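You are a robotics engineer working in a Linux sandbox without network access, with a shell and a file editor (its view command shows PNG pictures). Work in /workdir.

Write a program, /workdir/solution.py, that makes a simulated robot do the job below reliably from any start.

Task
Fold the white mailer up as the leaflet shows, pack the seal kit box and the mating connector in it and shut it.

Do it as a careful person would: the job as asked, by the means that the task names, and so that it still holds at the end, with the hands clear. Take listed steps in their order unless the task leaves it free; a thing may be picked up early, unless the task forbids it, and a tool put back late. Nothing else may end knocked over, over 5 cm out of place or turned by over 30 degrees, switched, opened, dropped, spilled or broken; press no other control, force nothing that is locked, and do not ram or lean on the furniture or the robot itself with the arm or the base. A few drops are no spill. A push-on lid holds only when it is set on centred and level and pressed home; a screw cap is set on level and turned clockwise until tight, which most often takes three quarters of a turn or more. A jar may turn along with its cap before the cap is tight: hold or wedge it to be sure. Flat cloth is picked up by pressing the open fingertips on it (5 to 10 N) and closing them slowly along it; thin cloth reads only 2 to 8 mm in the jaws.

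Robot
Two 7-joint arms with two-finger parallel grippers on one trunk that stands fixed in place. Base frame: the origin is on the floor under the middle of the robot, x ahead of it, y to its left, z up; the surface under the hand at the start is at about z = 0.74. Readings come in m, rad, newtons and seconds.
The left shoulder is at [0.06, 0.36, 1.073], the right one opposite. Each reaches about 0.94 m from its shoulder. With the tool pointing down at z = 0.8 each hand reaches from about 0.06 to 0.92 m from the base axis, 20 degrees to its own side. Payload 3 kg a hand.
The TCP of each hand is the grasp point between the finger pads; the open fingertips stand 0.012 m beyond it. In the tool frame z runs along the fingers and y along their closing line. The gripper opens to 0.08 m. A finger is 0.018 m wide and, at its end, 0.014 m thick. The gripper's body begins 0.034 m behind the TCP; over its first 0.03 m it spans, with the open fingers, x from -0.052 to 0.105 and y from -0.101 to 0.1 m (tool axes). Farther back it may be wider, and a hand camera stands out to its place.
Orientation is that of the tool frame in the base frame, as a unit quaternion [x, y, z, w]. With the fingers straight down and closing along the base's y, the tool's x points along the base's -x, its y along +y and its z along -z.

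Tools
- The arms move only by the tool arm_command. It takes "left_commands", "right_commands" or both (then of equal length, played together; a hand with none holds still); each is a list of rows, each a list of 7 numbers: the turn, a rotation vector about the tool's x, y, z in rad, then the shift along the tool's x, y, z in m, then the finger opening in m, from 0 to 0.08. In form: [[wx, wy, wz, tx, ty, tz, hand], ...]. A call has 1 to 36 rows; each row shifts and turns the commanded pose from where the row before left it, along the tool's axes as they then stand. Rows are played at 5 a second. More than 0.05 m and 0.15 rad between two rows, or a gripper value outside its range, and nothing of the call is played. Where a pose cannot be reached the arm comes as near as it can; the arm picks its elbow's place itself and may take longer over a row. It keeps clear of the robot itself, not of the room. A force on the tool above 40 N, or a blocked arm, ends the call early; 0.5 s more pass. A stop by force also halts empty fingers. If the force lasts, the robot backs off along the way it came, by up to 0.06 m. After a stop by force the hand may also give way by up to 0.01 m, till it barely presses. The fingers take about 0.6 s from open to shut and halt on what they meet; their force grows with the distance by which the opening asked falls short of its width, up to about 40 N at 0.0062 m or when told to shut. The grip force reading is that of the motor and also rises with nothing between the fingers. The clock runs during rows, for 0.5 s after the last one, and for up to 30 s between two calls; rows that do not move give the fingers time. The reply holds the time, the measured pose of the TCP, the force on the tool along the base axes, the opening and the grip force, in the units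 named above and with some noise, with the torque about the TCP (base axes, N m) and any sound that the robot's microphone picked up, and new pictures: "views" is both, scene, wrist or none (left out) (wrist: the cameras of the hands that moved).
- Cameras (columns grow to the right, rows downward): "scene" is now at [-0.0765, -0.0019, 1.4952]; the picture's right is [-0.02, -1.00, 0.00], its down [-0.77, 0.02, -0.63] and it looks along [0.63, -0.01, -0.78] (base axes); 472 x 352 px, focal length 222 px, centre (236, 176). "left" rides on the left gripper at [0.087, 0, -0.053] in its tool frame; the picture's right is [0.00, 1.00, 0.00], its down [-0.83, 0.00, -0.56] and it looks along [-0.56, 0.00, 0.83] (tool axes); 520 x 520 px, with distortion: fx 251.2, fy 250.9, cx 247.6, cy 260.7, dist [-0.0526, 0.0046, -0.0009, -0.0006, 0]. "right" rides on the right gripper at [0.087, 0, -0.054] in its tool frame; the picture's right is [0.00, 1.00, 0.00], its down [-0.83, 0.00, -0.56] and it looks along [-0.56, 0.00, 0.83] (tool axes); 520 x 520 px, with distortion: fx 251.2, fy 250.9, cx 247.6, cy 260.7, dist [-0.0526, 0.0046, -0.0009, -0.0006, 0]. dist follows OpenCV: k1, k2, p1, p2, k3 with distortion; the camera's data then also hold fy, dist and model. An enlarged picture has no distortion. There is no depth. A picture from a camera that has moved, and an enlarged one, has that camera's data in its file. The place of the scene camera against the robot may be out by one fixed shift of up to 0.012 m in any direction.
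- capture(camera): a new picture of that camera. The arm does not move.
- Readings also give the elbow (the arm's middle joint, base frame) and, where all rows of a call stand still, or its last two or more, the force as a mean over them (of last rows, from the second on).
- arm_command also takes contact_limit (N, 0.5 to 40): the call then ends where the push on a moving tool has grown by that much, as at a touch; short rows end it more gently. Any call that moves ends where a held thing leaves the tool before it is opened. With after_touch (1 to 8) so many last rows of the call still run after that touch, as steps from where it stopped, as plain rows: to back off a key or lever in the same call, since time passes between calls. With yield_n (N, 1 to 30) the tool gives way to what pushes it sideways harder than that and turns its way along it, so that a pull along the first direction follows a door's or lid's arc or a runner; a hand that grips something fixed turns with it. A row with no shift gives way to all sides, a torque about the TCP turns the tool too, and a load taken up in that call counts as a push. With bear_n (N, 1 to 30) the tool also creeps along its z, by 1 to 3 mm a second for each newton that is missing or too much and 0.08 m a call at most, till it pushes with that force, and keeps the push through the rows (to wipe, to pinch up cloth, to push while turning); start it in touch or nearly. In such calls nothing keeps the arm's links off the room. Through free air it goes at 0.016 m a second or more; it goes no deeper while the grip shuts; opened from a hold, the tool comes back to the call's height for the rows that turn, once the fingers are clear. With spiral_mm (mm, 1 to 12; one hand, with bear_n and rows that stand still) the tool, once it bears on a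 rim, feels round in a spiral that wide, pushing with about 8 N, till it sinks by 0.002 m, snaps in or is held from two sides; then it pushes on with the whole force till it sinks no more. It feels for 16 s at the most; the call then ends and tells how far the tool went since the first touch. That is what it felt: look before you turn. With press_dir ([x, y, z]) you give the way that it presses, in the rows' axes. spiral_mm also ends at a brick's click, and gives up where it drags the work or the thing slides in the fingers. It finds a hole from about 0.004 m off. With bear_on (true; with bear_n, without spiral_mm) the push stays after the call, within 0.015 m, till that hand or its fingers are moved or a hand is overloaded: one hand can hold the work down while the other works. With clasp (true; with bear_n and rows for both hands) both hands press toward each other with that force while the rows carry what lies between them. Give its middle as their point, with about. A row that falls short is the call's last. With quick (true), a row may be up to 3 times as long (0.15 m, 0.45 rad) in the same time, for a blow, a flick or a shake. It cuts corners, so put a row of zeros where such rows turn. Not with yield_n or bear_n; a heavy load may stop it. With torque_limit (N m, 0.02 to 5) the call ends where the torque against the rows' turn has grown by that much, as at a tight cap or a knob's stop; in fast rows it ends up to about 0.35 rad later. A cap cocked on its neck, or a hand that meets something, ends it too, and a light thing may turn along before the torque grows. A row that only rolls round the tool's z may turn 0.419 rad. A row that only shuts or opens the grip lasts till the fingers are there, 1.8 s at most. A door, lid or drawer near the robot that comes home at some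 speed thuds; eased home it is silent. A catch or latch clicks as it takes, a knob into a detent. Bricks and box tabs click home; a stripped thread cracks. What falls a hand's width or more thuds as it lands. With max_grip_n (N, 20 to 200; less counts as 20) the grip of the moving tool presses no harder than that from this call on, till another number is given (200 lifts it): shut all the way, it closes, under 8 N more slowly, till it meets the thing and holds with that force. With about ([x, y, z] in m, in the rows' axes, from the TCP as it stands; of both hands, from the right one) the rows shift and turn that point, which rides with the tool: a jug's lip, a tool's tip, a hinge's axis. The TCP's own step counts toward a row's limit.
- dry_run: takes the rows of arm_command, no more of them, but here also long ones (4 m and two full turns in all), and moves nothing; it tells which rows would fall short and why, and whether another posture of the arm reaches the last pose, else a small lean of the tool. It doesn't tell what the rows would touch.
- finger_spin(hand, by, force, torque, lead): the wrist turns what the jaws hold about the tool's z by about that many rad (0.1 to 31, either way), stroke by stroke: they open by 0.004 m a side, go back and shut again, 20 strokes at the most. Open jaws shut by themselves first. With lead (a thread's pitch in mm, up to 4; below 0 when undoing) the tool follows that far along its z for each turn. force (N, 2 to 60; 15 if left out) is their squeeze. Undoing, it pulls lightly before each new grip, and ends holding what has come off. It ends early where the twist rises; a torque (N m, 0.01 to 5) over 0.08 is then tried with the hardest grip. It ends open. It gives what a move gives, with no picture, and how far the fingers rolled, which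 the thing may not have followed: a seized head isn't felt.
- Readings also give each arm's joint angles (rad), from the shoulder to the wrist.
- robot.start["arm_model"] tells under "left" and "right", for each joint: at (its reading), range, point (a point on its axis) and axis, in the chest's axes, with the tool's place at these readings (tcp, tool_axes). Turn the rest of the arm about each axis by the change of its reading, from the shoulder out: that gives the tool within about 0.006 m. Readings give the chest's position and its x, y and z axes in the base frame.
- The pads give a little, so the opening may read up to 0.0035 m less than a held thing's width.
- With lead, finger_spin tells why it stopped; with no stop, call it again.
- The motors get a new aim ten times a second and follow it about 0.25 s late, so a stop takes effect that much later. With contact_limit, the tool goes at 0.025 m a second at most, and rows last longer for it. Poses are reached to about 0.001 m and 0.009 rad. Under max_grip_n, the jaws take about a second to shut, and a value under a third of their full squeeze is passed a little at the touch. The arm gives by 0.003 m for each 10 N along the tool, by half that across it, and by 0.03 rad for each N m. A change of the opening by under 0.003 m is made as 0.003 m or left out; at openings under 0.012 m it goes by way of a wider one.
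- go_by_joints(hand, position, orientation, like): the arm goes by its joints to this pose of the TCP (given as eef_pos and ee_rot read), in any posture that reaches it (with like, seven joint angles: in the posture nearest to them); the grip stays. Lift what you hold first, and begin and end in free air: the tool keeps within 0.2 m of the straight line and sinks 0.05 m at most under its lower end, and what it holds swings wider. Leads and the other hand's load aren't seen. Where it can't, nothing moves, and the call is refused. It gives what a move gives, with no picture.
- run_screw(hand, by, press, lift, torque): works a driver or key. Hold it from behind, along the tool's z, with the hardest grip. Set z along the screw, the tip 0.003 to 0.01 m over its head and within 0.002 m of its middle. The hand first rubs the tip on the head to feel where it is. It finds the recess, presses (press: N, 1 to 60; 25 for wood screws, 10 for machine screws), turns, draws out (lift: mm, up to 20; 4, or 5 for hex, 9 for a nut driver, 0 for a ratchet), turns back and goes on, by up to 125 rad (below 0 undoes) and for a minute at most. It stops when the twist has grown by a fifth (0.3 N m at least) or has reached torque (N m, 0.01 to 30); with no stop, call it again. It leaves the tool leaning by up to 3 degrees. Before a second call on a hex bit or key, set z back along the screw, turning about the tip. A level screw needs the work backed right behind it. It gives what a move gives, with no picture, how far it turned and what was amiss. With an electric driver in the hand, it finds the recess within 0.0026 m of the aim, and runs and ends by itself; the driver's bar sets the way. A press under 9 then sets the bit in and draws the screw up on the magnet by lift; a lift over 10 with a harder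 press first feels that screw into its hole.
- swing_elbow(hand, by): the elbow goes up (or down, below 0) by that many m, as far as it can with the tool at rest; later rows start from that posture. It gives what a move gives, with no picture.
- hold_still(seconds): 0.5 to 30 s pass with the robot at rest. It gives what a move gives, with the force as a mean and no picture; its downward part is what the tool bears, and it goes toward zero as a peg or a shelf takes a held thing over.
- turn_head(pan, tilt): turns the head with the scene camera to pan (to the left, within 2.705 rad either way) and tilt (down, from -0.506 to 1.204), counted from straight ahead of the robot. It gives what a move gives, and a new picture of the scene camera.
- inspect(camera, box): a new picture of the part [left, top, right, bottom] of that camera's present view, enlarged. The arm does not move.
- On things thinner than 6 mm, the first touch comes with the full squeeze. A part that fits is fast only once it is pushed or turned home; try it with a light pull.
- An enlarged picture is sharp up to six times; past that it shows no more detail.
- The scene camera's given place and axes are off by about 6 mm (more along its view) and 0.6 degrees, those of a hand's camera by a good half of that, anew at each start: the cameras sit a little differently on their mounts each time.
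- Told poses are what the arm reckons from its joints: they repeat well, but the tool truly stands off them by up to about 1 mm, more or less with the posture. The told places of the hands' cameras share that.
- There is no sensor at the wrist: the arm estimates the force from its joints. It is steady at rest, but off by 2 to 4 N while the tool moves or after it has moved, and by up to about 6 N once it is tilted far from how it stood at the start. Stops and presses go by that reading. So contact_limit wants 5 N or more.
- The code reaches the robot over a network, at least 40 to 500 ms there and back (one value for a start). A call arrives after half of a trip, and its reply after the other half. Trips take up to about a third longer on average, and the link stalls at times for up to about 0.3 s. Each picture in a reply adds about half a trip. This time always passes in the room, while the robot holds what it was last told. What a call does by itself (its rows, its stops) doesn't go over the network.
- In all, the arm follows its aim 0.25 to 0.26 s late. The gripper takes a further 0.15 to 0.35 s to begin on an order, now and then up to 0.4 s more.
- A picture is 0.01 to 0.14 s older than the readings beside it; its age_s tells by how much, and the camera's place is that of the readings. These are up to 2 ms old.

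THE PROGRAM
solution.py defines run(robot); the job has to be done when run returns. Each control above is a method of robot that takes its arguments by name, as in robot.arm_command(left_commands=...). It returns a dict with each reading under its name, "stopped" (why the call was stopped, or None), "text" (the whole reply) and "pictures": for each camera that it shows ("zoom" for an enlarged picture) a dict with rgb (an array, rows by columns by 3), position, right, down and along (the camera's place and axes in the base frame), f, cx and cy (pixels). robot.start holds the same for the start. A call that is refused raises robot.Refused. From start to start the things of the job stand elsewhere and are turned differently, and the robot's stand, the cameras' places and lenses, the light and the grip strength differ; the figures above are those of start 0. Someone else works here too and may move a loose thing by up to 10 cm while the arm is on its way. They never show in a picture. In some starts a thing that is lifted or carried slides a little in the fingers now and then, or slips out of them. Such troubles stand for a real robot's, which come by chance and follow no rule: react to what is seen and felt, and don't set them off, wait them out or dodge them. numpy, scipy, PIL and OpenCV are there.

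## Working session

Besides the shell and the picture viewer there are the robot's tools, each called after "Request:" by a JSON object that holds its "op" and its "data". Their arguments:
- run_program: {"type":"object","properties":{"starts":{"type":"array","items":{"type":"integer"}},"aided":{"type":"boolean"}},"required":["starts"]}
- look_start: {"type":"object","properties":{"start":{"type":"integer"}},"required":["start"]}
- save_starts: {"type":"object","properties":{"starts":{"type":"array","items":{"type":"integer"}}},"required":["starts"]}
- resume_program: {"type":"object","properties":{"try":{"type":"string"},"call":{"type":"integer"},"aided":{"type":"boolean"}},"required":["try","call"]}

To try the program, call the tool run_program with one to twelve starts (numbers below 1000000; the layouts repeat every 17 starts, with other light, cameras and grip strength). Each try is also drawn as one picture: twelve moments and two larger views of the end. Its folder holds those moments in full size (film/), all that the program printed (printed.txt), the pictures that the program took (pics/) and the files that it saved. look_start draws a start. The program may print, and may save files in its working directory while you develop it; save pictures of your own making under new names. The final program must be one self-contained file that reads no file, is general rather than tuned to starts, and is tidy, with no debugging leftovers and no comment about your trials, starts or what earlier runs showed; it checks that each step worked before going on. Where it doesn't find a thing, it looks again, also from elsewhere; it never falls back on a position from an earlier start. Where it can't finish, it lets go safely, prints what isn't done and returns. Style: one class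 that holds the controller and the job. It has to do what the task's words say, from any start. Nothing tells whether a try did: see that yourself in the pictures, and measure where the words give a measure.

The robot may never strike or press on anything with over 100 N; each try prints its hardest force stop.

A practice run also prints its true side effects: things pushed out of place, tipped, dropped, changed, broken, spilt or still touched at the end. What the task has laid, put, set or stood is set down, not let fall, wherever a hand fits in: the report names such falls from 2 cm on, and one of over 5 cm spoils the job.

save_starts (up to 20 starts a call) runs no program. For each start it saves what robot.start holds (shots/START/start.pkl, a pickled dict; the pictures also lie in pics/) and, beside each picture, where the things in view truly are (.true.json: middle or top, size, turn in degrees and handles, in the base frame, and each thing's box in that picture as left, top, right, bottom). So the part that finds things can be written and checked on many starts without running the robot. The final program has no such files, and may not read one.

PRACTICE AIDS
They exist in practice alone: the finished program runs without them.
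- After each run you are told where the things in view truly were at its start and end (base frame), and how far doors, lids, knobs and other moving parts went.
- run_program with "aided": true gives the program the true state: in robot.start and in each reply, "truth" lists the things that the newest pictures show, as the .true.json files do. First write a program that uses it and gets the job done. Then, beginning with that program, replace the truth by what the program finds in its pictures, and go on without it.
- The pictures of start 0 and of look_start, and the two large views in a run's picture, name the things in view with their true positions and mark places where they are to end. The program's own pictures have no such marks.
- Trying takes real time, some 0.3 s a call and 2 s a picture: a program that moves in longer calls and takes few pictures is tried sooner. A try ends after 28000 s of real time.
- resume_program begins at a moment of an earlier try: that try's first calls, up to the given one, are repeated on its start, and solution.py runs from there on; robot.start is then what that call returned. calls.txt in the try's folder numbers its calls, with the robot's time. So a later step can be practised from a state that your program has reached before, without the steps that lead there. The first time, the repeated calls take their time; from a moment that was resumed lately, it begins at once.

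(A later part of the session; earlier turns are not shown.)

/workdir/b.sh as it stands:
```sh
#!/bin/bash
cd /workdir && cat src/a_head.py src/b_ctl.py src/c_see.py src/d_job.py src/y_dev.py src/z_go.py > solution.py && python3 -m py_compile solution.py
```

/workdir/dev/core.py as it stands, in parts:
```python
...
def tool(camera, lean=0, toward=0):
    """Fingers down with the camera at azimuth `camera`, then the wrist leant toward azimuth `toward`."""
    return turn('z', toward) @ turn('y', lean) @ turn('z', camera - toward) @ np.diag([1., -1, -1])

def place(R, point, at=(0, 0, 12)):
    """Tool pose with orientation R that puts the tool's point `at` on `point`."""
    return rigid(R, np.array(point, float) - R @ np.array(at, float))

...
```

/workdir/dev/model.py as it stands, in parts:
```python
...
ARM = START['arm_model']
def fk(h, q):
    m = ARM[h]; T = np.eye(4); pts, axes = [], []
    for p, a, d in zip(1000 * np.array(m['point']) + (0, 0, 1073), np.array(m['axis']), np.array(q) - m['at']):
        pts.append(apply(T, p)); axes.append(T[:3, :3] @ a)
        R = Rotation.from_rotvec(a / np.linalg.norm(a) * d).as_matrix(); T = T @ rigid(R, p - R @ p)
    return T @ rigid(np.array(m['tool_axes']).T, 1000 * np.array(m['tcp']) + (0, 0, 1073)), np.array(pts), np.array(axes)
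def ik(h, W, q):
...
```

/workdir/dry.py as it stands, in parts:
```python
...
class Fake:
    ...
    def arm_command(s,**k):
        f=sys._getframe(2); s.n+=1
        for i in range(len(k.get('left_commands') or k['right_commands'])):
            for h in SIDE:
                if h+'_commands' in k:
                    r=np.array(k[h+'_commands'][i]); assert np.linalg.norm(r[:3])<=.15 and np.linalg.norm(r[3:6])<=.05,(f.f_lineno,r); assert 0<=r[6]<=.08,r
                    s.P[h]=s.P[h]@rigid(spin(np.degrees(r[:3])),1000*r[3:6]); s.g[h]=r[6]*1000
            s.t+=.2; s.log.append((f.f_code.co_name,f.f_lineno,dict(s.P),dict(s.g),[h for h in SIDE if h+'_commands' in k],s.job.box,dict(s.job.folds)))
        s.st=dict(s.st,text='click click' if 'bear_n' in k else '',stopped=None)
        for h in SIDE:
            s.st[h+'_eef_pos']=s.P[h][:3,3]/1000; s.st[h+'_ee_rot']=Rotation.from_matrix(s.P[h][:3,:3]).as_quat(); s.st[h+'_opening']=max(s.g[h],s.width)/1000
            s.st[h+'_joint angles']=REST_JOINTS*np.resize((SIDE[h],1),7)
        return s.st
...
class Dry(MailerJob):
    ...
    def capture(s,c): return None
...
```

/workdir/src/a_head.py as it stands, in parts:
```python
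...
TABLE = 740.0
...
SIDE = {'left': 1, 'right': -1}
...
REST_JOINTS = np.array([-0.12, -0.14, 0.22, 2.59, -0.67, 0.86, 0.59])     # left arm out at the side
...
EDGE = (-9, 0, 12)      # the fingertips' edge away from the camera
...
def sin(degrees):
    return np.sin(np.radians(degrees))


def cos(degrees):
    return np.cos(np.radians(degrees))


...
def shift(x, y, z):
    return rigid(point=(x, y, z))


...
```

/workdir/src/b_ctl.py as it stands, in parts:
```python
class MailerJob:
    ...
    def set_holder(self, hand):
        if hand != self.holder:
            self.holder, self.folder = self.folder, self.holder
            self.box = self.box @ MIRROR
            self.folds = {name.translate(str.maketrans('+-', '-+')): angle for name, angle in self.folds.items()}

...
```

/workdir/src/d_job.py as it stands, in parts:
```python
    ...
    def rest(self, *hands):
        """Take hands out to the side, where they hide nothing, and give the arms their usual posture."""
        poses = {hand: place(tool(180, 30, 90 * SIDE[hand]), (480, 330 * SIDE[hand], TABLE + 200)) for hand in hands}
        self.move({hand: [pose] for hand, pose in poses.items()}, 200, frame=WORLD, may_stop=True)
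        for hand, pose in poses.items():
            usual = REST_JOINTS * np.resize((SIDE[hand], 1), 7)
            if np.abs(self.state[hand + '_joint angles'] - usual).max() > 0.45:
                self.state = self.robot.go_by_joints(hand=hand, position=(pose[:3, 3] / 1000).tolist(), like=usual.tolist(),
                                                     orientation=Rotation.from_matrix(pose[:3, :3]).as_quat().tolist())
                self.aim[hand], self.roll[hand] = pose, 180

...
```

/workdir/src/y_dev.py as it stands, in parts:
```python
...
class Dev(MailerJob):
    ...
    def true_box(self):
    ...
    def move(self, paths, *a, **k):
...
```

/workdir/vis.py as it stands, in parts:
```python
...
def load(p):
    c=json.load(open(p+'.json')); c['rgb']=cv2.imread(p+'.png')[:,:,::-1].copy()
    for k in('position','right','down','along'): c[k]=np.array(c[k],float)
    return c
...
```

```bash
cd /workdir && grep -v '^\s*$' runs/053_start12/printed.txt | cut -c1-260 | tail -22; grep -v '^\s*$' runs/053_start4/printed.txt | cut -c1-260 | tail -14; cat dev/model.py | head -90; ls dev runs/053_start12 | head -60
```

```text
  #24 [36] pick:825 r: e=[ 0  0 -1] F=[ 0 -2  0] g=19.9 z=28.9 q6=0.1 |  off(-0.1,-0.9,-0.1)
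  #25 [38] put:834 r: e=[0 1 0] F=[-1 -1  0] g=19.9 z=30.0 q6=0.2 |  off(-0.1,-0.7,-0.2)
  #26 [40] put:835 r: e=[0 0 0] F=[ 1  0 -1] g=19.9 z=4.9 q6=0.2 |  off(-0.1,-0.7,-0.2)
  #27 [42] put:836 r: e=[1 0 0] F=[ 1  0 -1] g=27.8 z=5.0 q6=0.2 |  off(-0.1,-0.7,-0.2)
  #28 [44] lift:608 r: e=[ 0  0 -1] F=[ 0 -1 -1] g=27.8 z=99.1 q6=0.4 |  off(-0.1,-0.7,-0.2)
  #29 [46] rest:523 r: e=[ 0  0 -1] F=[0 0 0] g=27.8 z=199.1 q6=0.9 |  off(-0.1,-0.7,-0.2)
  rest: extra calls 1 [array([ 0.1, -0.1, -0.2,  2.6,  0.7,  0.9, -0.6])]
#31 spot mating connector scene [ 500.4 -423.7] [ 5.4  1.3 -5.1] (0.75, 0, array([ 86.6, 361.4]))
#32 look3 lay_out moved=0.1 at=[430.4 -59. ] -157 off(-0.2,-0.7,-0.2) | 
  #33 [53] lay_out:598 l: e=[1 0 0] F=[0 1 2] g=0.0 z=10.7 q6=0.3 r: e=[0 0 0] F=[ 0 -1  0] g=0.0 z=10.9 q6=0.2 |  off(-0.3,-0.7,-0.2)
  #35 [64] lay_out:599 l: e=[1 0 4] F=[3 2 9] g=0.0 z=5.9 q6=0.2 r: e=[0 1 3] F=[2 4 8] g=0.0 z=5.4 q6=0.2 |  off(-92.2,-114.8,-19.7)
  #36 [66] lift:608 l: e=[ 1 -1  0] F=[1 0 0] g=0.0 z=51.9 q6=0.3 r: e=[0 1 0] F=[ 0 -1 -1] g=0.0 z=51.9 q6=0.2 |  off(-92.4,-115.8,-20.3)
  #37 [69] rest:523 l: e=[ 1 -1  0] F=[0 1 1] g=0.0 z=199.6 q6=0.9 r: e=[0 0 0] F=[-1 -2  0] g=0.0 z=200.2 q6=0.9 |  off(-92.4,-115.5,-20.0)
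  rest: extra calls 1 [array([ 0.8, -0.2, -0.9,  2.6,  0.5,  0.8, -0.5]), array([ 0.2, -0.1, -0.3,  2.6,  0.7,  0.9, -0.6])]
#39 look4 lay_out moved=9.4 at=[468.5  82.5] -176 off(-0.7,-1.3,-0.1) | 
  #40 [75] fold_front_wall:635 l: e=[ 0  0 -1] F=[0 2 2] g=79.7 z=62.0 q6=0.4 r: e=[ 0 -1  0] F=[ 0 -2  0] g=80.0 z=66.9 q6=0.7 |  off(-0.6,-1.5,-0.4)
  #41 [76] fold_front_wall:636 l: e=[1 0 1] F=[1 2 2] g=79.7 z=11.1 q6=0.3 r: e=[-1  0  1] F=[-1 -1  0] g=80.0 z=16.0 q6=0.7 |  off(-0.6,-1.5,-0.4)
  #42 [78] fold_front_wall:637 l: e=[ 0 -3  0] F=[ 0 -6  3] g=80.0 z=3.0 q6=0.3 r: e=[-2 -1  5] F=[-1 -2 12] g=80.0 z=9.4 q6=0.7 |  off(-0.4,1.4,-0.1)
  #43 [86] fold_front_wall:640 l: e=[0 0 1] F=[0 1 1] g=79.7 z=40.5 q6=0.8 |  off(-0.5,3.5,0.2)
  #44 [88] fold_front_wall:641 l: e=[0 0 0] F=[ 0  2 -1] g=79.7 z=83.0 q6=1.0 |  off(-0.5,3.5,0.2)
  #45 [91] fold_front_wall:643 l: e=[0 0 1] F=[0 3 0] g=0.0 z=89.3 q6=1.0 |  off(-0.5,-0.5,0.2)
TROUBLE the front wall is not in the grip [ 0.4  0.3 -0.2  2.5  1.6  1.  -1.1] [0.5 0.6 0.  2.1 1.6 0.7 0.5]
#45 look3 lay_out moved=0.1 at=[642.5 -57.3] -144 off(-1.4,0.1,-0.0) | 
  #46 [71] lay_out:598 l: e=[-1  0  1] F=[ 2 -1  0] g=0.0 z=11.4 q6=0.7 r: e=[0 0 0] F=[-2  0  1] g=0.0 z=10.2 q6=0.6 |  off(-1.3,0.1,0.1)
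  #48 [84] lay_out:599 l: e=[1 0 4] F=[2 1 5] g=0.0 z=5.8 q6=0.6 r: e=[-1  1  4] F=[-1  3 10] g=0.0 z=5.9 q6=0.3 |  off(-23.2,-152.3,-32.2)
  #49 [86] lift:608 l: e=[ 1 -1  0] F=[ 0  0 -2] g=0.0 z=52.4 q6=0.6 r: e=[ 1 -1  0] F=[1 0 0] g=0.0 z=52.1 q6=0.4 |  off(-23.0,-152.7,-31.9)
  #50 [89] rest:523 l: e=[ 0 -1  0] F=[ 0  1 -1] g=0.0 z=200.4 q6=0.8 r: e=[1 0 0] F=[-1  0  1] g=0.0 z=200.1 q6=0.9 |  off(-23.1,-152.7,-31.8)
  rest: extra calls 1 [array([ 0.7, -0.2, -0.9,  2.6,  0.5,  0.8, -0.5]), array([ 0.1, -0.1, -0.2,  2.6,  0.7,  0.9, -0.6])]
#52 look4 lay_out moved=12.5 at=[571.5  78.7] -176 off(-0.5,-1.3,0.4) | 
  #53 [94] fold_front_wall:635 l: e=[0 0 0] F=[ 1  0 -2] g=79.8 z=62.3 q6=0.6 r: e=[ 1 -1  0] F=[-1  0  0] g=80.1 z=67.0 q6=0.8 |  off(-0.3,-1.3,0.2)
  #54 [95] fold_front_wall:636 l: e=[0 0 0] F=[ 1  0 -1] g=79.8 z=10.5 q6=0.6 r: e=[1 0 0] F=[-2  1  1] g=80.1 z=14.9 q6=0.8 |  off(-0.3,-1.3,0.2)
  #55 [97] fold_front_wall:637 l: e=[ 0 -3  1] F=[ 1 -6  0] g=80.1 z=3.1 q6=0.6 r: e=[-1 -1  5] F=[-1  0 14] g=80.1 z=9.4 q6=0.8 |  off(-0.1,1.8,-0.1)
  #56 [104] fold_front_wall:640 l: e=[0 0 0] F=[ 1 -1  0] g=79.8 z=40.3 q6=0.9 |  off(-0.3,3.6,-0.0)
  #57 [106] fold_front_wall:641 l: e=[1 0 0] F=[ 2  1 -1] g=79.8 z=82.7 q6=1.0 |  off(-0.3,3.6,-0.0)
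  #58 [109] fold_front_wall:643 l: e=[1 0 1] F=[1 1 0] g=0.0 z=89.6 q6=1.0 |  off(-0.3,-0.4,-0.0)
TROUBLE the front wall is not in the grip [ 0.4  0.5 -0.2  2.1  1.5  1.  -1. ] [0.4 0.8 0.  1.8 1.4 0.8 0.7]
"""Offline geometry: blank kinematics, hand boxes, clearances, simple IK."""
import sys, pickle, numpy as np, cv2
sys.path.insert(0, '/workdir/dev')
from core import *
def _panels():
    P = {'base': (None, None, None, [(-88.2, -54), (88.2, -54), (88.2, 54), (-88.2, 54)]),
         'fw': ('base', (0, -54), (0, -1), [(-85, -54), (85, -54), (85, -118.5), (-85, -118.5)]),
         'bw': ('base', (0, 54), (0, 1), [(-85, 54), (85, 54), (85, 119), (-85, 119)]),
         'lid': ('bw', (0, 119), (0, 1), [(-77.3, 119), (77.3, 119), (77.3, 223.7), (-77.3, 223.7)]),
         'tf': ('lid', (0, 223.7), (0, 1), [(-72, 223.7), (72, 223.7), (72, 259), (66, 275), (50, 281.3), (-50, 281.3), (-66, 275), (-72, 259)])}
    ear = [(85, 116.5), (109.5, 114.5), (134.3, 100.3), (134.3, 60), (130, 56.5), (85, 56.5)]
    wing = [(77, 121.5), (86, 123), (95, 127), (110, 139), (120, 151), (131.5, 166.5), (131.5, 197), (77, 216.5)]
    for k, s in (('l', -1), ('r', 1)):
        m = lambda pts, t=1: [(s * x, t * y) for x, y in pts]
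        P[k + 'fe'] = ('fw', (85 * s, 0), (s, 0), m(ear, -1))
        P[k + 'be'] = ('bw', (85 * s, 0), (s, 0), m(ear))
        P[k + 'lw'] = ('lid', (77 * s, 0), (s, 0), m(wing))
        P[k + 'ow'] = ('base', (88.2 * s, 0), (s, 0), m([(88.2, -55.3), (153.3, -55.3), (153.3, 55.3), (88.2, 55.3)]))
        P[k + 'wt'] = (k + 'ow', (153.3 * s, 0), (s, 0), m([(153.3, -53), (160, -53), (160, 53), (153.3, 53)]))
        P[k + 'iw'] = (k + 'wt', (160 * s, 0), (s, 0), m([(160, -51.5), (222.3, -48.2), (222.3, 48.2), (160, 51.5)]))
    return P
PANELS = _panels()
def frames(ang):
    F = {}
    for k, (par, p, u, poly) in PANELS.items():
        if par is None: F[k] = shift(0, 0, 1.5); continue
        R = Rotation.from_rotvec(np.radians(ang.get(k, 0)) * np.array([u[1], -u[0], 0.])).as_matrix()
        p = np.array([*p, 0.]); F[k] = F[par] @ rigid(R, p - R @ p)
    return F
def _samples(poly, step=3):
    poly = np.array(poly, float); pts = []
    for a, b in zip(poly, np.roll(poly, -1, 0)):
        pts += list(np.linspace(a, b, int(np.linalg.norm(b - a) / 2) + 2))
    for x in np.arange(poly[:, 0].min(), poly[:, 0].max(), step * 2):
        for y in np.arange(poly[:, 1].min(), poly[:, 1].max(), step * 2):
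            if cv2.pointPolygonTest(poly.astype(np.float32), (float(x), float(y)), False) > 0: pts.append((x, y))
    return np.c_[np.array(pts), np.zeros(len(pts))]
SAMPLES = {k: _samples(v[3]) for k, v in PANELS.items()}
def cloud(ang):
    F = frames(ang)
    return {k: apply(F[k], SAMPLES[k]) for k in PANELS}
def boxes(gap):
    g = gap / 2; B = {}
    for n, s in (('+', 1), ('-', -1)):
        for nm, a, b, z0, z1 in (('tip', 0, 14.3, -5.5, 12), ('mid', 3, 21, -16, -5.5), ('root', 3, 26, -34, -16)):
            ys = sorted((s * (g + a), s * (g + b))); B[nm + n] = ((-9, ys[0], z0), (9, ys[1], z1))
    B.update(body=((-20, -100, -107), (20, 100, -34)), blk=((-52, -15, -80), (-20, 15, -43)), cam=((72, -15, -82), (108, 15, -48)),
             brk=((20, -6, -95), (72, 6, -58)), wrist=((-42, -42, -260), (42, 42, -107)))
    return list(B), np.array([v[0] for v in B.values()], float), np.array([v[1] for v in B.values()], float)
def sdist(P, lo, hi):
    d = np.maximum(lo[:, None] - P[None], P[None] - hi[:, None])
    return np.linalg.norm(np.maximum(d, 0), axis=2) + np.minimum(d.max(2), 0)
def corners(lo, hi):
    return np.array([[[(l, h)[i][0], (l, h)[j][1], (l, h)[k][2]] for i in (0, 1) for j in (0, 1) for k in (0, 1)] for l, h in zip(lo, hi)])
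def hand_points(T, gap):
    n, lo, hi = boxes(gap); pts = []
    for l, h in zip(lo, hi):
        g = [np.linspace(l[i], h[i], int((h[i] - l[i]) / 12) + 2) for i in range(3)]
        Q = np.stack(np.meshgrid(*g), -1).reshape(-1, 3); pts.append(Q[((Q == l) | (Q == h)).any(1)])
    return apply(T, np.vstack(pts))
def clear(T, gap, C, limit=12):
    """[(distance, hand part, thing)] for everything nearer than limit."""
    n, lo, hi = boxes(gap); inv = np.linalg.inv(T); out = []
    for k, P in C.items():
        d = sdist(apply(inv, P), lo, hi).min(1) - (0 if k == 'other' else 1.5)
        out += [(round(float(x), 1), nm, k) for x, nm in zip(d, n) if x < limit]
    z = apply(T, corners(lo, hi).reshape(-1, 3))[:, 2].reshape(-1, 8).min(1)
    out += [(round(float(x), 1), nm, 'table') for x, nm in zip(z, n) if x < limit]
    return sorted(out)
def show(tag, T, gap, ang, other=None, limit=10):
    C = cloud(ang)
    if other is not None: C['other'] = hand_points(*other)
    seen = set(); out = []
    for d, nm, k in clear(T, gap, C, limit):
        key = (nm if nm[-1] not in '+-' else nm[-1], k)
        if key not in seen: seen.add(key); out.append(f'{nm}/{k}={d}')
    print(tag, ' '.join(out))
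START = pickle.load(open('/workdir/shots/12/start.pkl', 'rb'))
ARM = START['arm_model']
def fk(h, q):
    m = ARM[h]; T = np.eye(4); pts, axes = [], []
    for p, a, d in zip(1000 * np.array(m['point']) + (0, 0, 1073), np.array(m['axis']), np.array(q) - m['at']):
        pts.append(apply(T, p)); axes.append(T[:3, :3] @ a)
        R = Rotation.from_rotvec(a / np.linalg.norm(a) * d).as_matrix(); T = T @ rigid(R, p - R @ p)
    return T @ rigid(np.array(m['tool_axes']).T, 1000 * np.array(m['tcp']) + (0, 0, 1073)), np.array(pts), np.array(axes)
def ik(h, W, q):
    q = np.array(q, float); lo, hi = np.array(ARM[h]['range']).T
    for _ in range(150):
        T, p, a = fk(h, q)
        e = np.r_[(W[:3, 3] - T[:3, 3]) / 300, Rotation.from_matrix(W[:3, :3] @ T[:3, :3].T).as_rotvec()]
dev:
core.py
e1.py
e2.py
e3.py
e4.py
e5.py
e6.py
e7.py
e8.py
go.py
lib0.py
model.py
steps.py

runs/053_start12:
calls.txt
film
film.png
look01.pkl
look02.pkl
look03.pkl
look04.pkl
pics
printed.txt
solution.py
```

```bash
cd /workdir && for d in runs/053_start* runs/052_start12 runs/051_start12 runs/050_start12 runs/044_start12 runs/040_start12; do echo $d $(stat -c '%y' $d/solution.py | cut -c12-19) $(stat -c '%y' $d/printed.txt | cut -c12-19) $(tail -1 $d/calls.txt | cut -c1-80); done; sed -n 90,120p dev/model.py; head -3 runs/053_start12/calls.txt | cut -c1-200; python3 - <<'E'
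import pickle,numpy as np
s=pickle.load(open('shots/12/start.pkl','rb'))
np.set_printoptions(precision=2,suppress=True,linewidth=200)
for h in('left','right'):
    m=s['arm_model'][h]
    print(h,np.array(m['at']),np.array(m['range']).T)
E
```

```text
runs/053_start12 20:58:15 21:00:56 45 90.8 s arm_command
runs/053_start3 20:58:14 20:59:59 60 87.8 s go_by_joints
runs/053_start4 20:58:16 21:01:24 58 109.3 s arm_command
runs/052_start12 20:35:01 20:38:49 247 793.9 s inspect
runs/051_start12 20:30:42 20:33:53 207 665.9 s arm_command
runs/050_start12 20:24:36 20:28:12 221 688.6 s inspect
runs/044_start12 19:52:12 19:59:17 202 655.9 s inspect
runs/040_start12 18:20:09 18:27:25 164 526.6 s inspect
        e = np.r_[(W[:3, 3] - T[:3, 3]) / 300, Rotation.from_matrix(W[:3, :3] @ T[:3, :3].T).as_rotvec()]
        if np.linalg.norm(e) < 1e-3: break
        J = np.vstack([np.cross(a, T[:3, 3] - p).T / 300, a.T])
        w = 1 / (1 + 0.02 / np.maximum(np.minimum(q - lo, hi - q), 0.01) ** 2); Jw = J * w
        dq = Jw.T @ np.linalg.solve(Jw @ J.T + 1e-4 * np.eye(6), e)
        q = np.clip(q + dq * min(1, 0.2 / np.abs(dq).max()), lo, hi)
    return q, float(np.linalg.norm(e)), p
1 1.6 s arm_command
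2 3.7 s go_by_joints
3 5.0 s turn_head
left [ 0.18  0.04  0.09  2.23 -0.    0.87  0.27] [[-2.86 -1.73 -2.86  0.1  -2.86 -0.58 -3.65]
 [ 2.86  1.73  2.86  3.04  2.86  3.12  2.08]]
right [ 0.13  0.06  0.09  2.12 -0.01  0.96  0.22] [[-2.86 -1.73 -2.86  0.1  -2.86 -0.58 -3.65]
 [ 2.86  1.73  2.86  3.04  2.86  3.12  2.08]]
```

```bash
cd /workdir && grep -v '^\s*$' runs/053_start3/printed.txt | cut -c1-300 | head -24; grep -v '^\s*$' runs/053_start12/printed.txt | cut -c1-260 | head -22
```

```text
  #1 [2] rest:523 l: e=[0 0 0] F=[ 0 -2  0] g=80.1 z=200.4 q6=0.9 r: e=[-1  0  0] F=[ 0 -1 -2] g=80.1 z=200.0 q6=0.9 |  off(-165.7,-4.0,-116.6)
  rest: extra calls 1 [array([ 0.8, -0.2, -0.9,  2.6,  0.5,  0.8, -0.5]), array([ 0.1, -0.1, -0.2,  2.6,  0.7,  0.9, -0.6])]
#5 look1 survey moved=0.4 at=[383.5  -4.4] -117 off(-0.7,0.5,0.4) | 
  #7 [12] hand_views:318 l: e=[0 0 0] F=[ 1  1 -1] g=80.1 z=250.0 q6=0.9 r: e=[ 0 -1  0] F=[ 0  1 -1] g=80.1 z=249.6 q6=0.8 |  off(-0.8,0.6,0.5)
  #10 [16] hand_views:318 l: e=[1 0 0] F=[0 1 0] g=80.1 z=249.8 q6=0.9 r: e=[1 0 0] F=[-1  1 -1] g=80.1 z=250.0 q6=0.9 |  off(-0.9,0.5,0.4)
  #13 [19] rest:523 l: e=[0 1 0] F=[1 1 1] g=80.1 z=200.0 q6=0.8 r: e=[0 1 0] F=[ 0  0 -3] g=80.1 z=199.5 q6=0.9 |  off(-0.7,0.5,0.4)
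  rest: extra calls 1 [array([ 0.8, -0.2, -0.9,  2.6,  0.5,  0.8, -0.5]), array([ 0.1, -0.1, -0.2,  2.6,  0.7,  0.9, -0.6])]
table 233 697 off(-0.1,0.5,0.0) {'scene': array([ 0. , -0.3, -0.3,  4.2,  1.8,  8. ]), 'left': array([ 0. ,  0.2,  0. ,  1.2,  4.1, -1.2]), 'right': array([ 0.1, -0.1, -0. , -1.1, -1.1,  2.8])}
#16 spot seal kit box scene [322.5 256.8] [-0.5 -2.2  0.6] (0.749, 0, array([-207.9, -172. ]))
  #17 [23] pick:809 l: e=[ 0 -1  0] F=[ 1 -1  0] g=80.1 z=200.3 q6=0.8 |  off(-0.3,0.4,-0.1)
  #18 [25] hand_views:318 l: e=[0 0 0] F=[-1  0 -1] g=80.1 z=85.2 q6=0.4 |  off(-0.2,0.1,-0.4)
#19 spot seal kit box left [325.8 262.8] [2.8 3.8 0.6] (0.749, 0, array([-207.9, -172. ]))
  #20 [26] pick:821 l: e=[0 0 0] F=[ 2  1 -1] g=80.1 z=66.5 q6=0.2 |  off(-0.2,0.1,-0.4) !! left hand out of reach, approached as far as the arm can: row 2 (row 2: the arm would meet the robot's body; short by 0.017 m and 0.0 rad)
  #21 [27] pick:822 l: e=[0 0 0] F=[0 1 0] g=80.1 z=66.5 q6=0.2 |  off(-0.2,0.1,-0.4) !! left hand out of reach, approached as far as the arm can: row 1 (row 1: the arm would meet the robot's body; short by 0.005 m and 0.0 rad)
  #22 [29] pick:828 l: e=[0 1 0] F=[-1  0 -2] g=80.1 z=119.9 q6=0.6 |  off(-0.2,0.1,-0.4)
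  #23 [31] rest:523 l: e=[0 0 0] F=[2 0 0] g=80.1 z=199.8 q6=0.9 |  off(-0.1,0.5,0.0)
  rest: extra calls 1 [array([ 0.8, -0.2, -0.9,  2.6,  0.5,  0.8, -0.5])]
#25 spot seal kit box scene [322.8 256.9] [-0.2 -2.1  0.1] (0.749, 0, array([-207.9, -172. ]))
  #26 [37] pick:809 l: e=[0 0 0] F=[1 1 0] g=80.1 z=199.7 q6=0.8 |  off(-0.3,0.4,-0.1)
  #27 [39] hand_views:318 l: e=[0 1 0] F=[ 0  2 -1] g=80.1 z=85.2 q6=0.4 |  off(-0.2,0.1,-0.4)
#28 spot seal kit box left [325.7 262.8] [2.7 3.8 0.2] (0.749, 0, array([-207.9, -172. ]))
  #29 [40] pick:821 l: e=[0 0 0] F=[0 1 0] g=80.1 z=65.2 q6=0.2 |  off(-0.2,0.1,-0.4) !! left hand out of reach, approached as far as the arm can: row 2 (row 2: the arm would meet the robot's body; short by 0.016 m and 0.0 rad)
  #30 [40] pick:822 l: e=[0 0 0] F=[1 2 0] g=80.1 z=65.3 q6=0.2 |  off(-0.2,0.1,-0.4) !! left hand out of reach, approached as far as the arm can: row 1 (row 1: the arm would meet the robot's body; short by 0.005 m and 0.0 rad)
  #31 [43] pick:828 l: e=[0 0 1] F=[ 0  1 -1] g=80.1 z=120.6 q6=0.6 |  off(-0.2,0.1,-0.4)
  #1 [2] rest:523 l: e=[0 0 1] F=[0 0 1] g=80.0 z=200.9 q6=0.9 r: e=[0 0 0] F=[ 1  2 -1] g=80.0 z=200.2 q6=0.9 |  off(-119.7,-58.3,-156.7)
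  rest: extra calls 1 [array([ 0.8, -0.2, -0.9,  2.6,  0.5,  0.8, -0.5]), array([ 0. , -0.1, -0.1,  2.6,  0.7,  0.9, -0.6])]
#5 look1 survey moved=1.2 at=[435.8 -73.9] -157 off(-1.2,-16.5,-0.1) | 
  #7 [13] hand_views:318 l: e=[1 0 0] F=[2 2 2] g=80.0 z=250.1 q6=0.9 r: e=[0 0 0] F=[ 0 -1  0] g=80.0 z=250.0 q6=0.9 |  off(-0.2,0.1,0.2)
  #10 [18] hand_views:318 l: e=[0 0 0] F=[1 2 2] g=80.0 z=250.1 q6=0.9 r: e=[0 0 0] F=[ 0 -1 -1] g=80.0 z=249.9 q6=0.9 |  off(-0.2,-0.0,0.0)
  #13 [21] rest:523 l: e=[ 0 -1  0] F=[0 1 2] g=80.0 z=200.1 q6=0.8 r: e=[0 1 0] F=[-1 -1 -1] g=80.0 z=199.7 q6=0.9 |  off(0.0,0.0,-0.0)
  rest: extra calls 1 [array([ 0.8, -0.2, -0.9,  2.6,  0.5,  0.8, -0.5]), array([-0. , -0.1, -0.1,  2.6,  0.7,  0.9, -0.6])]
table 230 738 off(-0.1,-0.7,-0.2) {'scene': array([-0.1, -0.7,  0.3, -2.7,  3.4,  7.9]), 'left': array([ 0.4,  0.2,  0.1, -4. ,  2.4,  1.5]), 'right': array([ 0. ,  0.1, -0.4, -0.8,  4.7, -3.2])}
#16 spot seal kit box scene [466.6 410.9] [-1.4 -3.1  0.1] (0.749, 0, array([-222.9, -418.9]))
#17 spot mating connector scene [ 394.2 -342.5] [ 5.2  0.5 -2.6] (0.75, 0, array([151.1, 244. ]))
  #18 [26] pick:809 r: e=[0 0 0] F=[0 0 0] g=54.0 z=199.9 q6=0.7 |  off(-0.1,-0.7,-0.2)
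  #19 [27] hand_views:318 r: e=[1 0 0] F=[ 0 -1  0] g=54.0 z=85.2 q6=0.3 |  off(-0.1,-0.9,-0.1)
#20 spot mating connector right [ 394.6 -343.4] [ 5.6 -0.4  0.3] (0.75, 0, array([151.1, 244. ]))
  #21 [29] pick:821 r: e=[ 0  0 -1] F=[ 0 -2  0] g=54.0 z=31.3 q6=0.1 |  off(-0.1,-0.9,-0.1)
  #22 [31] pick:822 r: e=[0 0 0] F=[ 0 -2  1] g=54.0 z=4.1 q6=-0.0 |  off(-0.1,-0.9,-0.1)
  #23 [35] pick:823 r: e=[ 0  0 -1] F=[ 0 -1  1] g=19.9 z=3.8 q6=-0.0 |  off(-0.1,-0.9,-0.1)
  #24 [36] pick:825 r: e=[ 0  0 -1] F=[ 0 -2  0] g=19.9 z=28.9 q6=0.1 |  off(-0.1,-0.9,-0.1)
  #25 [38] put:834 r: e=[0 1 0] F=[-1 -1  0] g=19.9 z=30.0 q6=0.2 |  off(-0.1,-0.7,-0.2)
  #26 [40] put:835 r: e=[0 0 0] F=[ 1  0 -1] g=19.9 z=4.9 q6=0.2 |  off(-0.1,-0.7,-0.2)
  #27 [42] put:836 r: e=[1 0 0] F=[ 1  0 -1] g=27.8 z=5.0 q6=0.2 |  off(-0.1,-0.7,-0.2)
  #28 [44] lift:608 r: e=[ 0  0 -1] F=[ 0 -1 -1] g=27.8 z=99.1 q6=0.4 |  off(-0.1,-0.7,-0.2)
  #29 [46] rest:523 r: e=[ 0  0 -1] F=[0 0 0] g=27.8 z=199.1 q6=0.9 |  off(-0.1,-0.7,-0.2)
```

```bash
cd /workdir && python3 - <<'E'
import json,glob,numpy as np
for s in range(17):
    T={}
    for f in glob.glob(f'shots/{s}/**/*.true.json',recursive=True):
        d=json.load(open(f))
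        for t in (d if isinstance(d,list) else d.get('things',d.get('truth'))): T[t['name']]=t
    print(s,*[f"{n[:9]}({t['centre'][0]*1000:.0f},{t['centre'][1]*1000:.0f},{t.get('yaw',0):.0f})" for n,t in T.items() if not n.startswith('white mailer ') and 'centre' in t])
E
sed -i 's/^REST_JOINTS = .*/REST_JOINTS = (0.1, -0.14, -0.1, 2.59, 0.67, 0.86, -0.59)/' /tmp/none 2>/dev/null; python3 - <<'E'
import sys; sys.path.insert(0,'/workdir/dev')
import model as M, numpy as np
from core import *
np.set_printoptions(precision=2,suppress=True,linewidth=200)
for h,s in (('left',1),('right',-1)):
    W=place(tool(180,30,90*s),(480,330*s,940))
    q,e,p=M.ik(h,W,M.ARM[h]['at']); print(h,q,e); print(p.round())
    for q0 in ([-0.12,-0.14,0.22,2.59,-0.67,0.86,0.59],[0.8,-0.2,-0.9,2.6,0.5,0.8,-0.5],[0.12,-0.14,-0.22,2.59,0.67,0.86,-0.59]):
        T=M.fk(h,q0)[0]; print(q0,T[:3,3].round(),T[:3,2],T[:3,0])
E
```

```text
0 white mai(517,-47,-128) seal kit (654,233,-156) mating co(448,-303,51)
1 white mai(403,-111,-113) seal kit (353,234,-49) mating co(379,-422,90)
2 white mai(671,-142,45) seal kit (588,175,-178) mating co(491,-397,-58)
3 white mai(384,-4,-117) seal kit (323,259,40) mating co(584,-399,-115) mailer le(830,-123,-103)
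4 white mai(644,-57,-144) seal kit (654,279,156) mating co(588,-332,102)
5 white mai(663,-200,113) seal kit (565,202,138) mating co(495,-435,-69)
6 white mai(380,-89,-73) seal kit (575,149,179) mating co(647,-219,-79)
7 white mai(514,-11,47) seal kit (442,327,-87) mating co(481,-260,85)
8 white mai(473,-89,-131) seal kit (631,180,18) mating co(483,-378,-103) mailer le(904,29,-79)
9 white mai(559,-41,156) seal kit (507,239,-98) mating co(665,-336,25)
10 white mai(523,-175,-121) seal kit (505,56,97) mating co(571,-587,96)
11 white mai(502,3,41) seal kit (518,500,-76) mating co(619,-208,66)
12 white mai(430,-58,-157) seal kit (468,414,-141) mating co(389,-343,89)
13 white mai(474,-81,52) seal kit (341,354,179) mating co(398,-351,-45) mailer le(843,-29,-94)
14 white mai(563,154,143) seal kit (540,385,-152) mating co(610,-215,144)
15 white mai(589,-96,-84) seal kit (460,204,83) mating co(658,-402,49)
16 white mai(495,-163,-99) seal kit (390,157,-41) mating co(532,-467,95) mailer le(892,-111,-89)
left [ 0.05 -0.13 -0.16  2.58  0.68  0.87 -0.59] 6.315389041162184e-06
[[  60.  360. 1073.]
 [  60.  360. 1073.]
 [  18.  362. 1386.]
 [  99.  371. 1397.]
 [ 407.  397. 1154.]
 [ 407.  397. 1154.]
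 [ 480.  386. 1037.]]
[-0.12, -0.14, 0.22, 2.59, -0.67, 0.86, 0.59] [479. 385. 950.] [ 0.    0.5  -0.87] [-1.   -0.   -0.01]
[0.8, -0.2, -0.9, 2.6, 0.5, 0.8, -0.5] [477. 335. 944.] [-0.02 -0.49 -0.87] [-1.    0.04  0.  ]
[0.12, -0.14, -0.22, 2.59, 0.67, 0.86, -0.59] [479. 335. 950.] [ 0.   -0.5  -0.87] [-1.    0.   -0.01]
right [ 0.01 -0.13 -0.11  2.58  0.68  0.88 -0.6 ] 3.814047977688654e-07
[[  60. -360. 1073.]
 [  60. -360. 1073.]
 [  18. -360. 1386.]
 [ 100. -369. 1397.]
 [ 407. -397. 1154.]
 [ 407. -397. 1154.]
 [ 480. -386. 1037.]]
[-0.12, -0.14, 0.22, 2.59, -0.67, 0.86, 0.59] [ 479. -385.  950.] [ 0.   -0.5  -0.87] [-1.    0.   -0.01]
[0.8, -0.2, -0.9, 2.6, 0.5, 0.8, -0.5] [ 477. -335.  944.] [-0.02  0.49 -0.87] [-1.   -0.04  0.  ]
[0.12, -0.14, -0.22, 2.59, 0.67, 0.86, -0.59] [ 479. -335.  950.] [ 0.    0.5  -0.87] [-1.   -0.   -0.01]
```

```bash
cd /workdir && python3 - <<'E'
import re
p='src/a_head.py'; s=open(p).read()
s=re.sub(r"REST_JOINTS = .*", "REST_JOINTS = [0.05, -0.13, -0.15, 2.58, 0.68, 0.87, -0.59]     # either arm, with its hand out at the side", s); open(p,'w').write(s)
p='src/d_job.py'; s=open(p).read()
s=s.replace("""            usual = REST_JOINTS * np.resize((SIDE[hand], 1), 7)
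            if np.abs(self.state[hand + '_joint angles'] - usual).max() > 0.45:""","""            if np.abs(np.subtract(self.state[hand + '_joint angles'], REST_JOINTS)).max() > 0.45:""").replace("like=usual.tolist()","like=REST_JOINTS")
open(p,'w').write(s)
s=open('dry.py').read().replace("REST_JOINTS*np.resize((SIDE[h],1),7)","np.array(REST_JOINTS)"); open('dry.py','w').write(s)
E
cat > src/z_go.py <<'E'
def steps(j):
    j.rest(*SIDE)
    print(np.array(j.state['left_joint angles']))
    def dry(hand, poses):
        aim, rows = j.aim[hand], []
        for pose in poses:
            step = np.linalg.inv(aim) @ pose; aim = pose
            rows.append(np.r_[Rotation.from_matrix(step[:3, :3]).as_rotvec(), step[:3, 3] / 1000, 0.08].tolist())
        return j.robot.dry_run(**{hand + '_commands': rows})
    first = True
    for x, y in ((323, 259), (341, 354), (300, 330), (280, 200), (300, 480), (390, 157)):
        out = []
        for cam in (-20, 40, 90, 130, 180, 230, 270):
            for lean in (0, 15, 30):
                toward = np.degrees(np.arctan2(y - 360, x - 60))
                P = lambda h: place(tool(cam, lean, toward), (x, y, TABLE + h))
                r = dry('left', [place(tool((cam + 180) / 2, lean, toward), (x + 80, y, TABLE + 200)), P(200), P(85), P(7)])
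                if first or (cam, lean, x) == (40, 0, 323): print({k: v for k, v in r.items() if k != 'pictures'}); first = False
                t = r['text']
                out.append(f"{cam}/{lean}:" + ('body' if 'body' in t else 'X' if 'short' in t and 'row ' in t else 'ok'))
        print(x, y, *out)
E
./b.sh
```

```text
(no output)
```

Request:
{"op": "run_program", "data": {"starts": [3], "aided": true}}

```text
start 3: the program ran to its end; ended at 13 s after 127 calls; force stops 0; side effects: none; picture: runs/054_start3/film.png
truly, at the start (base frame, m): white mailer middle [0.384, -0.004, 0.741], turned -117.0 degrees; seal kit box middle [0.323, 0.259, 0.749], turned 40.0 degrees; white mailer inside top [0.388, -0.006, 0.743], turned -117.0 degrees; mating connector middle [0.584, -0.399, 0.75], turned -115.0 degrees; white mailer left inner wall middle [0.471, 0.168, 0.741], turned to 0.0 degrees (shut 90.0, open 0.0); white mailer left wall top middle [0.455, 0.136, 0.741], turned to 0.0 degrees (shut 90.0, open 0.0); white mailer left outer wall middle [0.439, 0.104, 0.741], turned to -0.0 degrees (shut 90.0, open 0.0); white mailer left back ear middle [0.509, 0.055, 0.741], turned to 0.0 degrees (shut 90.0, open 0.0); white mailer right lid wing middle [0.492, -0.171, 0.741], turned to 0.0 degrees (shut 90.0, open 0.0); white mailer left front ear middle [0.357, 0.132, 0.741], turned to -0.0 degrees (shut 90.0, open 0.0); white mailer tuck flap middle [0.61, -0.118, 0.741], turned to -0.0 degrees (shut 90.0, open 0.0); white mailer lid middle [0.537, -0.081, 0.741], turned to -0.0 degrees (shut 90.0, open 0.0); white mailer right back ear middle [0.411, -0.139, 0.741], turned to 0.0 degrees (shut 90.0, open 0.0); white mailer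 left lid wing middle [0.583, 0.009, 0.741], turned to 0.0 degrees (shut 90.0, open 0.0); mailer leaflet middle [0.83, -0.123, 0.873], turned -103.0 degrees; white mailer back wall middle [0.462, -0.043, 0.741], turned to -0.0 degrees (shut 90.0, open 0.0)
truly, at the end (base frame, m): white mailer middle [0.384, -0.004, 0.741], turned -117.0 degrees; seal kit box middle [0.323, 0.259, 0.749], turned 40.0 degrees; white mailer inside top [0.388, -0.006, 0.743], turned -117.0 degrees; mating connector middle [0.584, -0.399, 0.75], turned -115.0 degrees; white mailer right lid wing middle [0.492, -0.171, 0.741], turned to 0.0 degrees (shut 90.0, open 0.0); white mailer left inner wall middle [0.471, 0.168, 0.741], turned to 0.0 degrees (shut 90.0, open 0.0); white mailer left wall top middle [0.455, 0.136, 0.741], turned to 0.0 degrees (shut 90.0, open 0.0); white mailer right back ear middle [0.411, -0.139, 0.741], turned to 0.0 degrees (shut 90.0, open 0.0); white mailer left outer wall middle [0.439, 0.104, 0.741], turned to -0.0 degrees (shut 90.0, open 0.0); white mailer left front ear middle [0.357, 0.132, 0.741], turned to -0.0 degrees (shut 90.0, open 0.0); white mailer right inner wall middle [0.298, -0.175, 0.741], turned to 0.0 degrees (shut 90.0, open 0.0); white mailer tuck flap middle [0.61, -0.118, 0.741], turned to -0.0 degrees (shut 90.0, open 0.0); white mailer right wall top middle [0.314, -0.144, 0.741], turned to 0.0 degrees (shut 90.0, open 0.0); white mailer lid middle [0.537, -0.081, 0.741], turned to -0.0 degrees (shut 90.0, open 0.0); white mailer right outer wall middle [0.33, -0.112, 0.741], turned to -0.0 degrees (shut 90.0, open 0.0); white mailer left back ear middle [0.509, 0.055, 0.741], turned to 0.0 degrees (shut 90.0, open 0.0)
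truly, parts that move: white mailer left inner wall turns from 90 (shut) to 0 (open) degrees: 0 at the start, 0 to 0 on the way, 0 at the end; white mailer left wall top turns from 90 (shut) to 0 (open) degrees: 0 at the start, 0 to 0 on the way, 0 at the end; white mailer left outer wall turns from 90 (shut) to 0 (open) degrees: -0 at the start, -0 to -0 on the way, -0 at the end; white mailer left back ear turns from 90 (shut) to 0 (open) degrees: 0 at the start, 0 to 0 on the way, 0 at the end; white mailer right lid wing turns from 90 (shut) to 0 (open) degrees: 0 at the start, 0 to 0 on the way, 0 at the end; white mailer left front ear turns from 90 (shut) to 0 (open) degrees: -0 at the start, -0 to -0 on the way, -0 at the end; white mailer tuck flap turns from 90 (shut) to 0 (open) degrees: -0 at the start, -0 to -0 on the way, -0 at the end; white mailer lid turns from 90 (shut) to 0 (open) degrees: -0 at the start, -0 to -0 on the way, -0 at the end
```

```bash
cd /workdir && grep -v '^\s*$' runs/054_start3/printed.txt | cut -c1-900
```

```text
  #1 [2] rest:523 l: e=[0 0 0] F=[ 0 -2  0] g=80.1 z=200.4 q6=0.9 r: e=[-1  0  0] F=[ 0 -1 -2] g=80.1 z=200.0 q6=0.9 |  off(-165.7,-4.0,-116.6)
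[ 0.2 -0.1 -0.3  2.6  0.7  0.9 -0.6]
{'stopped': None, 'text': "left hand would fall short: row 4 (row 4: the arm would meet the robot's body; short by 0.066 m and 0.0 rad; another posture of the arm reaches the last pose)", 'left hand would fall short': "row 4 (row 4: the arm would meet the robot's body; short by 0.066 m and 0.0 rad; another posture of the arm reaches the last pose)", 'truth': [{'name': 'white mailer', 'centre': [0.384, -0.004, 0.741], 'size': [0.176, 0.108, 0.003], 'yaw': -117.0, 'tilt': 0, 'foot_top_z': [0.74, 0.743]}, {'name': 'seal kit box', 'centre': [0.323, 0.259, 0.749], 'size': [0.084, 0.048, 0.019], 'yaw': 40.0, 'tilt': 0, 'foot_top_z': [0.74, 0.759]}, {'name': 'white mailer inside', 'top': [0.388, -0.006, 0.743], 'size': [0.132, 0.081], 'yaw': -117.0}, {'name': 'mating connector', 'centre': [0.584, -0.399, 0.75], 'size': [0.02, 0.051, 0.021], 'yaw': -115.0, 'tilt': 0, 'foot_top_z': [0.74, 0.761]}
{'stopped': None, 'text': 'every row is in reach', 'every row is in reach': '', 'truth': [{'name': 'white mailer', 'centre': [0.384, -0.004, 0.741], 'size': [0.176, 0.108, 0.003], 'yaw': -117.0, 'tilt': 0, 'foot_top_z': [0.74, 0.743]}, {'name': 'seal kit box', 'centre': [0.323, 0.259, 0.749], 'size': [0.084, 0.048, 0.019], 'yaw': 40.0, 'tilt': 0, 'foot_top_z': [0.74, 0.759]}, {'name': 'white mailer inside', 'top': [0.388, -0.006, 0.743], 'size': [0.132, 0.081], 'yaw': -117.0}, {'name': 'mating connector', 'centre': [0.584, -0.399, 0.75], 'size': [0.02, 0.051, 0.021], 'yaw': -115.0, 'tilt': 0, 'foot_top_z': [0.74, 0.761]}, {'name': 'white mailer right lid wing', 'centre': [0.492, -0.171, 0.741], 'handles': [[0.49, -0.197, 0.741]], 'moves': 'turns', 'axis': [-0.89, 0.45, 0.0], 'pivot': [0.501, -0.149, 0.741], 'now': 0.0, 'shut_open': [90.0, 0.0]}, {'name':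 'white mailer left inner wall', '
323 259 -20/0:body -20/15:ok -20/30:ok 40/0:ok 40/15:ok 40/30:ok 90/0:ok 90/15:ok 90/30:ok 130/0:ok 130/15:ok 130/30:ok 180/0:ok 180/15:ok 180/30:ok 230/0:ok 230/15:ok 230/30:ok 270/0:ok 270/15:ok 270/30:ok
341 354 -20/0:body -20/15:ok -20/30:ok 40/0:ok 40/15:ok 40/30:ok 90/0:ok 90/15:ok 90/30:ok 130/0:ok 130/15:ok 130/30:ok 180/0:ok 180/15:ok 180/30:ok 230/0:ok 230/15:ok 230/30:ok 270/0:ok 270/15:ok 270/30:ok
300 330 -20/0:body -20/15:ok -20/30:ok 40/0:X 40/15:ok 40/30:ok 90/0:X 90/15:ok 90/30:ok 130/0:X 130/15:ok 130/30:ok 180/0:X 180/15:ok 180/30:ok 230/0:X 230/15:ok 230/30:ok 270/0:X 270/15:ok 270/30:ok
280 200 -20/0:X -20/15:ok -20/30:ok 40/0:ok 40/15:ok 40/30:ok 90/0:ok 90/15:ok 90/30:ok 130/0:ok 130/15:ok 130/30:ok 180/0:ok 180/15:ok 180/30:ok 230/0:ok 230/15:ok 230/30:ok 270/0:ok 270/15:ok 270/30:ok
300 480 -20/0:body -20/15:ok -20/30:ok 40/0:X 40/15:ok 40/30:ok 90/0:ok 90/15:ok 90/30:ok 130/0:ok 130/15:ok 130/30:ok 180/0:ok 180/15:ok 180/30:ok 230/0:ok 230/15:ok 230/30:ok 270/0:ok 270/15:ok 270/30:ok
390 157 -20/0:ok -20/15:ok -20/30:ok 40/0:ok 40/15:ok 40/30:ok 90/0:ok 90/15:ok 90/30:ok 130/0:ok 130/15:ok 130/30:ok 180/0:ok 180/15:ok 180/30:ok 230/0:ok 230/15:ok 230/30:ok 270/0:ok 270/15:ok 270/30:ok
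FINISHED
```

```bash
cd /workdir && cat > src/z_go.py <<'E'
def steps(j):
    j.rest(*SIDE); j.capture('scene'); j.set_holder('left')
    def press(height, y=108):
        return place(tool(-90, 47, 90), (-30, y, height), EDGE)
    def hook(angle, radius, lean, z=0):
        return place(tool(0, lean, -90), (-30, 54 - radius * cos(angle), z + 0.5 + radius * sin(angle)), (0, 40, 12))
    j.box = j.true_box()
    j.move({'left': [(shift(0, 0, 60) @ hook(0, 182, 3), 80)], 'right': [(press(60), 80)]}, 200)
    for depth, radius, z, lean, speed in ((-2.5, 169, 0.5, 3, 50), (-2.5, 169, -1, 1, 50), (-6, 167, 0.5, 3, 50), (-6, 167, -1, 1, 50), (-6, 167, 0, 3, 15), (-6, 165, 1, 3, 50), (-6, 165, 0, 3, 50)):
        print('VARIANT', depth, radius, z, lean, speed)
        j.box = j.true_box()
        j.move({'left': [hook(0, 180, 3, 8), hook(0, 180, 3, 4)], 'right': [press(8), press(4)]})
        j.move({'left': [hook(0, 180, lean, z), None], 'right': [press(depth), None]}, 22)
        j.move({'left': [hook(0, radius, lean, z), None]}, 20)
        j.move({'left': [hook(a, radius - a / 15, lean - a / 2, z) for a in (3, 6, 9)]}, speed)
        j.move({'left': [hook(a, radius, lean - a / 2, z) for a in (6, 3)] + [hook(3, 185, 3), hook(0, 185, 3, 8)]}, 50)
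        j.move({'right': [press(8)]})
E
./b.sh
```

```text
(no output)
```

Request:
{"op": "resume_program", "data": {"try": "053_start12", "call": 38, "aided": true}}

```text
start 12: the program ran to its end; ended at 136 s after 46 calls; force stops 0; side effects: none; picture: runs/055_start12/film.png
truly, at the start (base frame, m): white mailer middle [0.43, -0.058, 0.741], turned -157.0 degrees; seal kit box middle [0.468, 0.414, 0.749], turned -141.0 degrees; white mailer inside top [0.432, -0.062, 0.743], turned -157.0 degrees; mating connector middle [0.389, -0.343, 0.75], turned 89.0 degrees; white mailer left lid wing middle [0.591, -0.176, 0.741], turned to 0.0 degrees (shut 90.0, open 0.0); white mailer tuck flap middle [0.53, -0.29, 0.741], turned to -0.0 degrees (shut 90.0, open 0.0); white mailer lid middle [0.498, -0.216, 0.741], turned to -0.0 degrees (shut 90.0, open 0.0); white mailer left front ear middle [0.497, 0.063, 0.741], turned to -0.0 degrees (shut 90.0, open 0.0); white mailer left back ear middle [0.564, -0.094, 0.741], turned to 0.0 degrees (shut 90.0, open 0.0); white mailer left inner wall middle [0.607, 0.018, 0.741], turned to 0.0 degrees (shut 90.0, open 0.0); white mailer back wall middle [0.465, -0.138, 0.741], turned to -0.0 degrees (shut 90.0, open 0.0); white mailer left wall top middle [0.575, 0.004, 0.741], turned to 0.0 degrees (shut 90.0, open 0.0); white mailer right lid wing middle [0.406, -0.256, 0.741], turned to 0.0 degrees (shut 90.0, open 0.0); white mailer left outer wall middle [0.542, -0.011, 0.741], turned to -0.0 degrees (shut 90.0, open 0.0); white mailer front wall middle [0.396, 0.021, 0.741], turned to 0.0 degrees (shut 90.0, open 0.0); white mailer right back ear middle [0.364, -0.18, 0.741],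 turned to 0.0 degrees (shut 90.0, open 0.0)
truly, at the end (base frame, m): white mailer middle [0.47, 0.058, 0.742], turned -175.0 degrees; seal kit box middle [0.468, 0.414, 0.749], turned -141.0 degrees; white mailer inside top [0.47, 0.054, 0.743], turned -175.0 degrees; mating connector middle [0.495, -0.425, 0.75], turned 88.0 degrees; white mailer front wall middle [0.463, 0.144, 0.742], turned to 1.1 degrees (shut 90.0, open 0.0); white mailer back wall middle [0.476, -0.028, 0.742], turned to -0.0 degrees (shut 90.0, open 0.0); white mailer lid middle [0.483, -0.113, 0.742], turned to 0.1 degrees (shut 90.0, open 0.0); white mailer left front ear middle [0.571, 0.152, 0.742], turned to 0.0 degrees (shut 90.0, open 0.0); white mailer left back ear middle [0.585, -0.018, 0.742], turned to 0.0 degrees (shut 90.0, open 0.0); white mailer left lid wing middle [0.584, -0.105, 0.742], turned to 0.1 degrees (shut 90.0, open 0.0); white mailer left outer wall middle [0.59, 0.068, 0.742], turned to 0.6 degrees (shut 90.0, open 0.0); white mailer right front ear middle [0.354, 0.134, 0.742], turned to 0.0 degrees (shut 90.0, open 0.0); white mailer right back ear middle [0.368, -0.035, 0.742], turned to 0.1 degrees (shut 90.0, open 0.0); white mailer right lid wing middle [0.382, -0.121, 0.742], turned to 0.0 degrees (shut 90.0, open 0.0); white mailer tuck flap middle [0.49, -0.194, 0.742], turned to 0.0 degrees (shut 90.0, open 0.0); white mailer left wall top middle [0.626, 0.071, 0.742], turned to -0.0 degrees (shut 90.0, open 0.0)
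truly, parts that move: white mailer left lid wing turns from 90 (shut) to 0 (open) degrees: 0 at the start, 0 to 0.1 on the way, 0.1 at the end; white mailer tuck flap turns from 90 (shut) to 0 (open) degrees: -0 at the start, -0 to -0 on the way, 0 at the end; white mailer lid turns from 90 (shut) to 0 (open) degrees: -0 at the start, -0 to 0.2 on the way, 0.1 at the end; white mailer left front ear turns from 90 (shut) to 0 (open) degrees: -0 at the start, -0 to -0 on the way, 0 at the end; white mailer left back ear turns from 90 (shut) to 0 (open) degrees: 0 at the start, 0 to 0.1 on the way, 0 at the end; white mailer left inner wall turns from 90 (shut) to 0 (open) degrees: 0 at the start, 0 to 0 on the way, -0 at the end; white mailer back wall turns from 90 (shut) to 0 (open) degrees: -0 at the start, -0 to 7.6 on the way, -0 at the end; white mailer left wall top turns from 90 (shut) to 0 (open) degrees: 0 at the start, 0 to 0 on the way, -0 at the end
```

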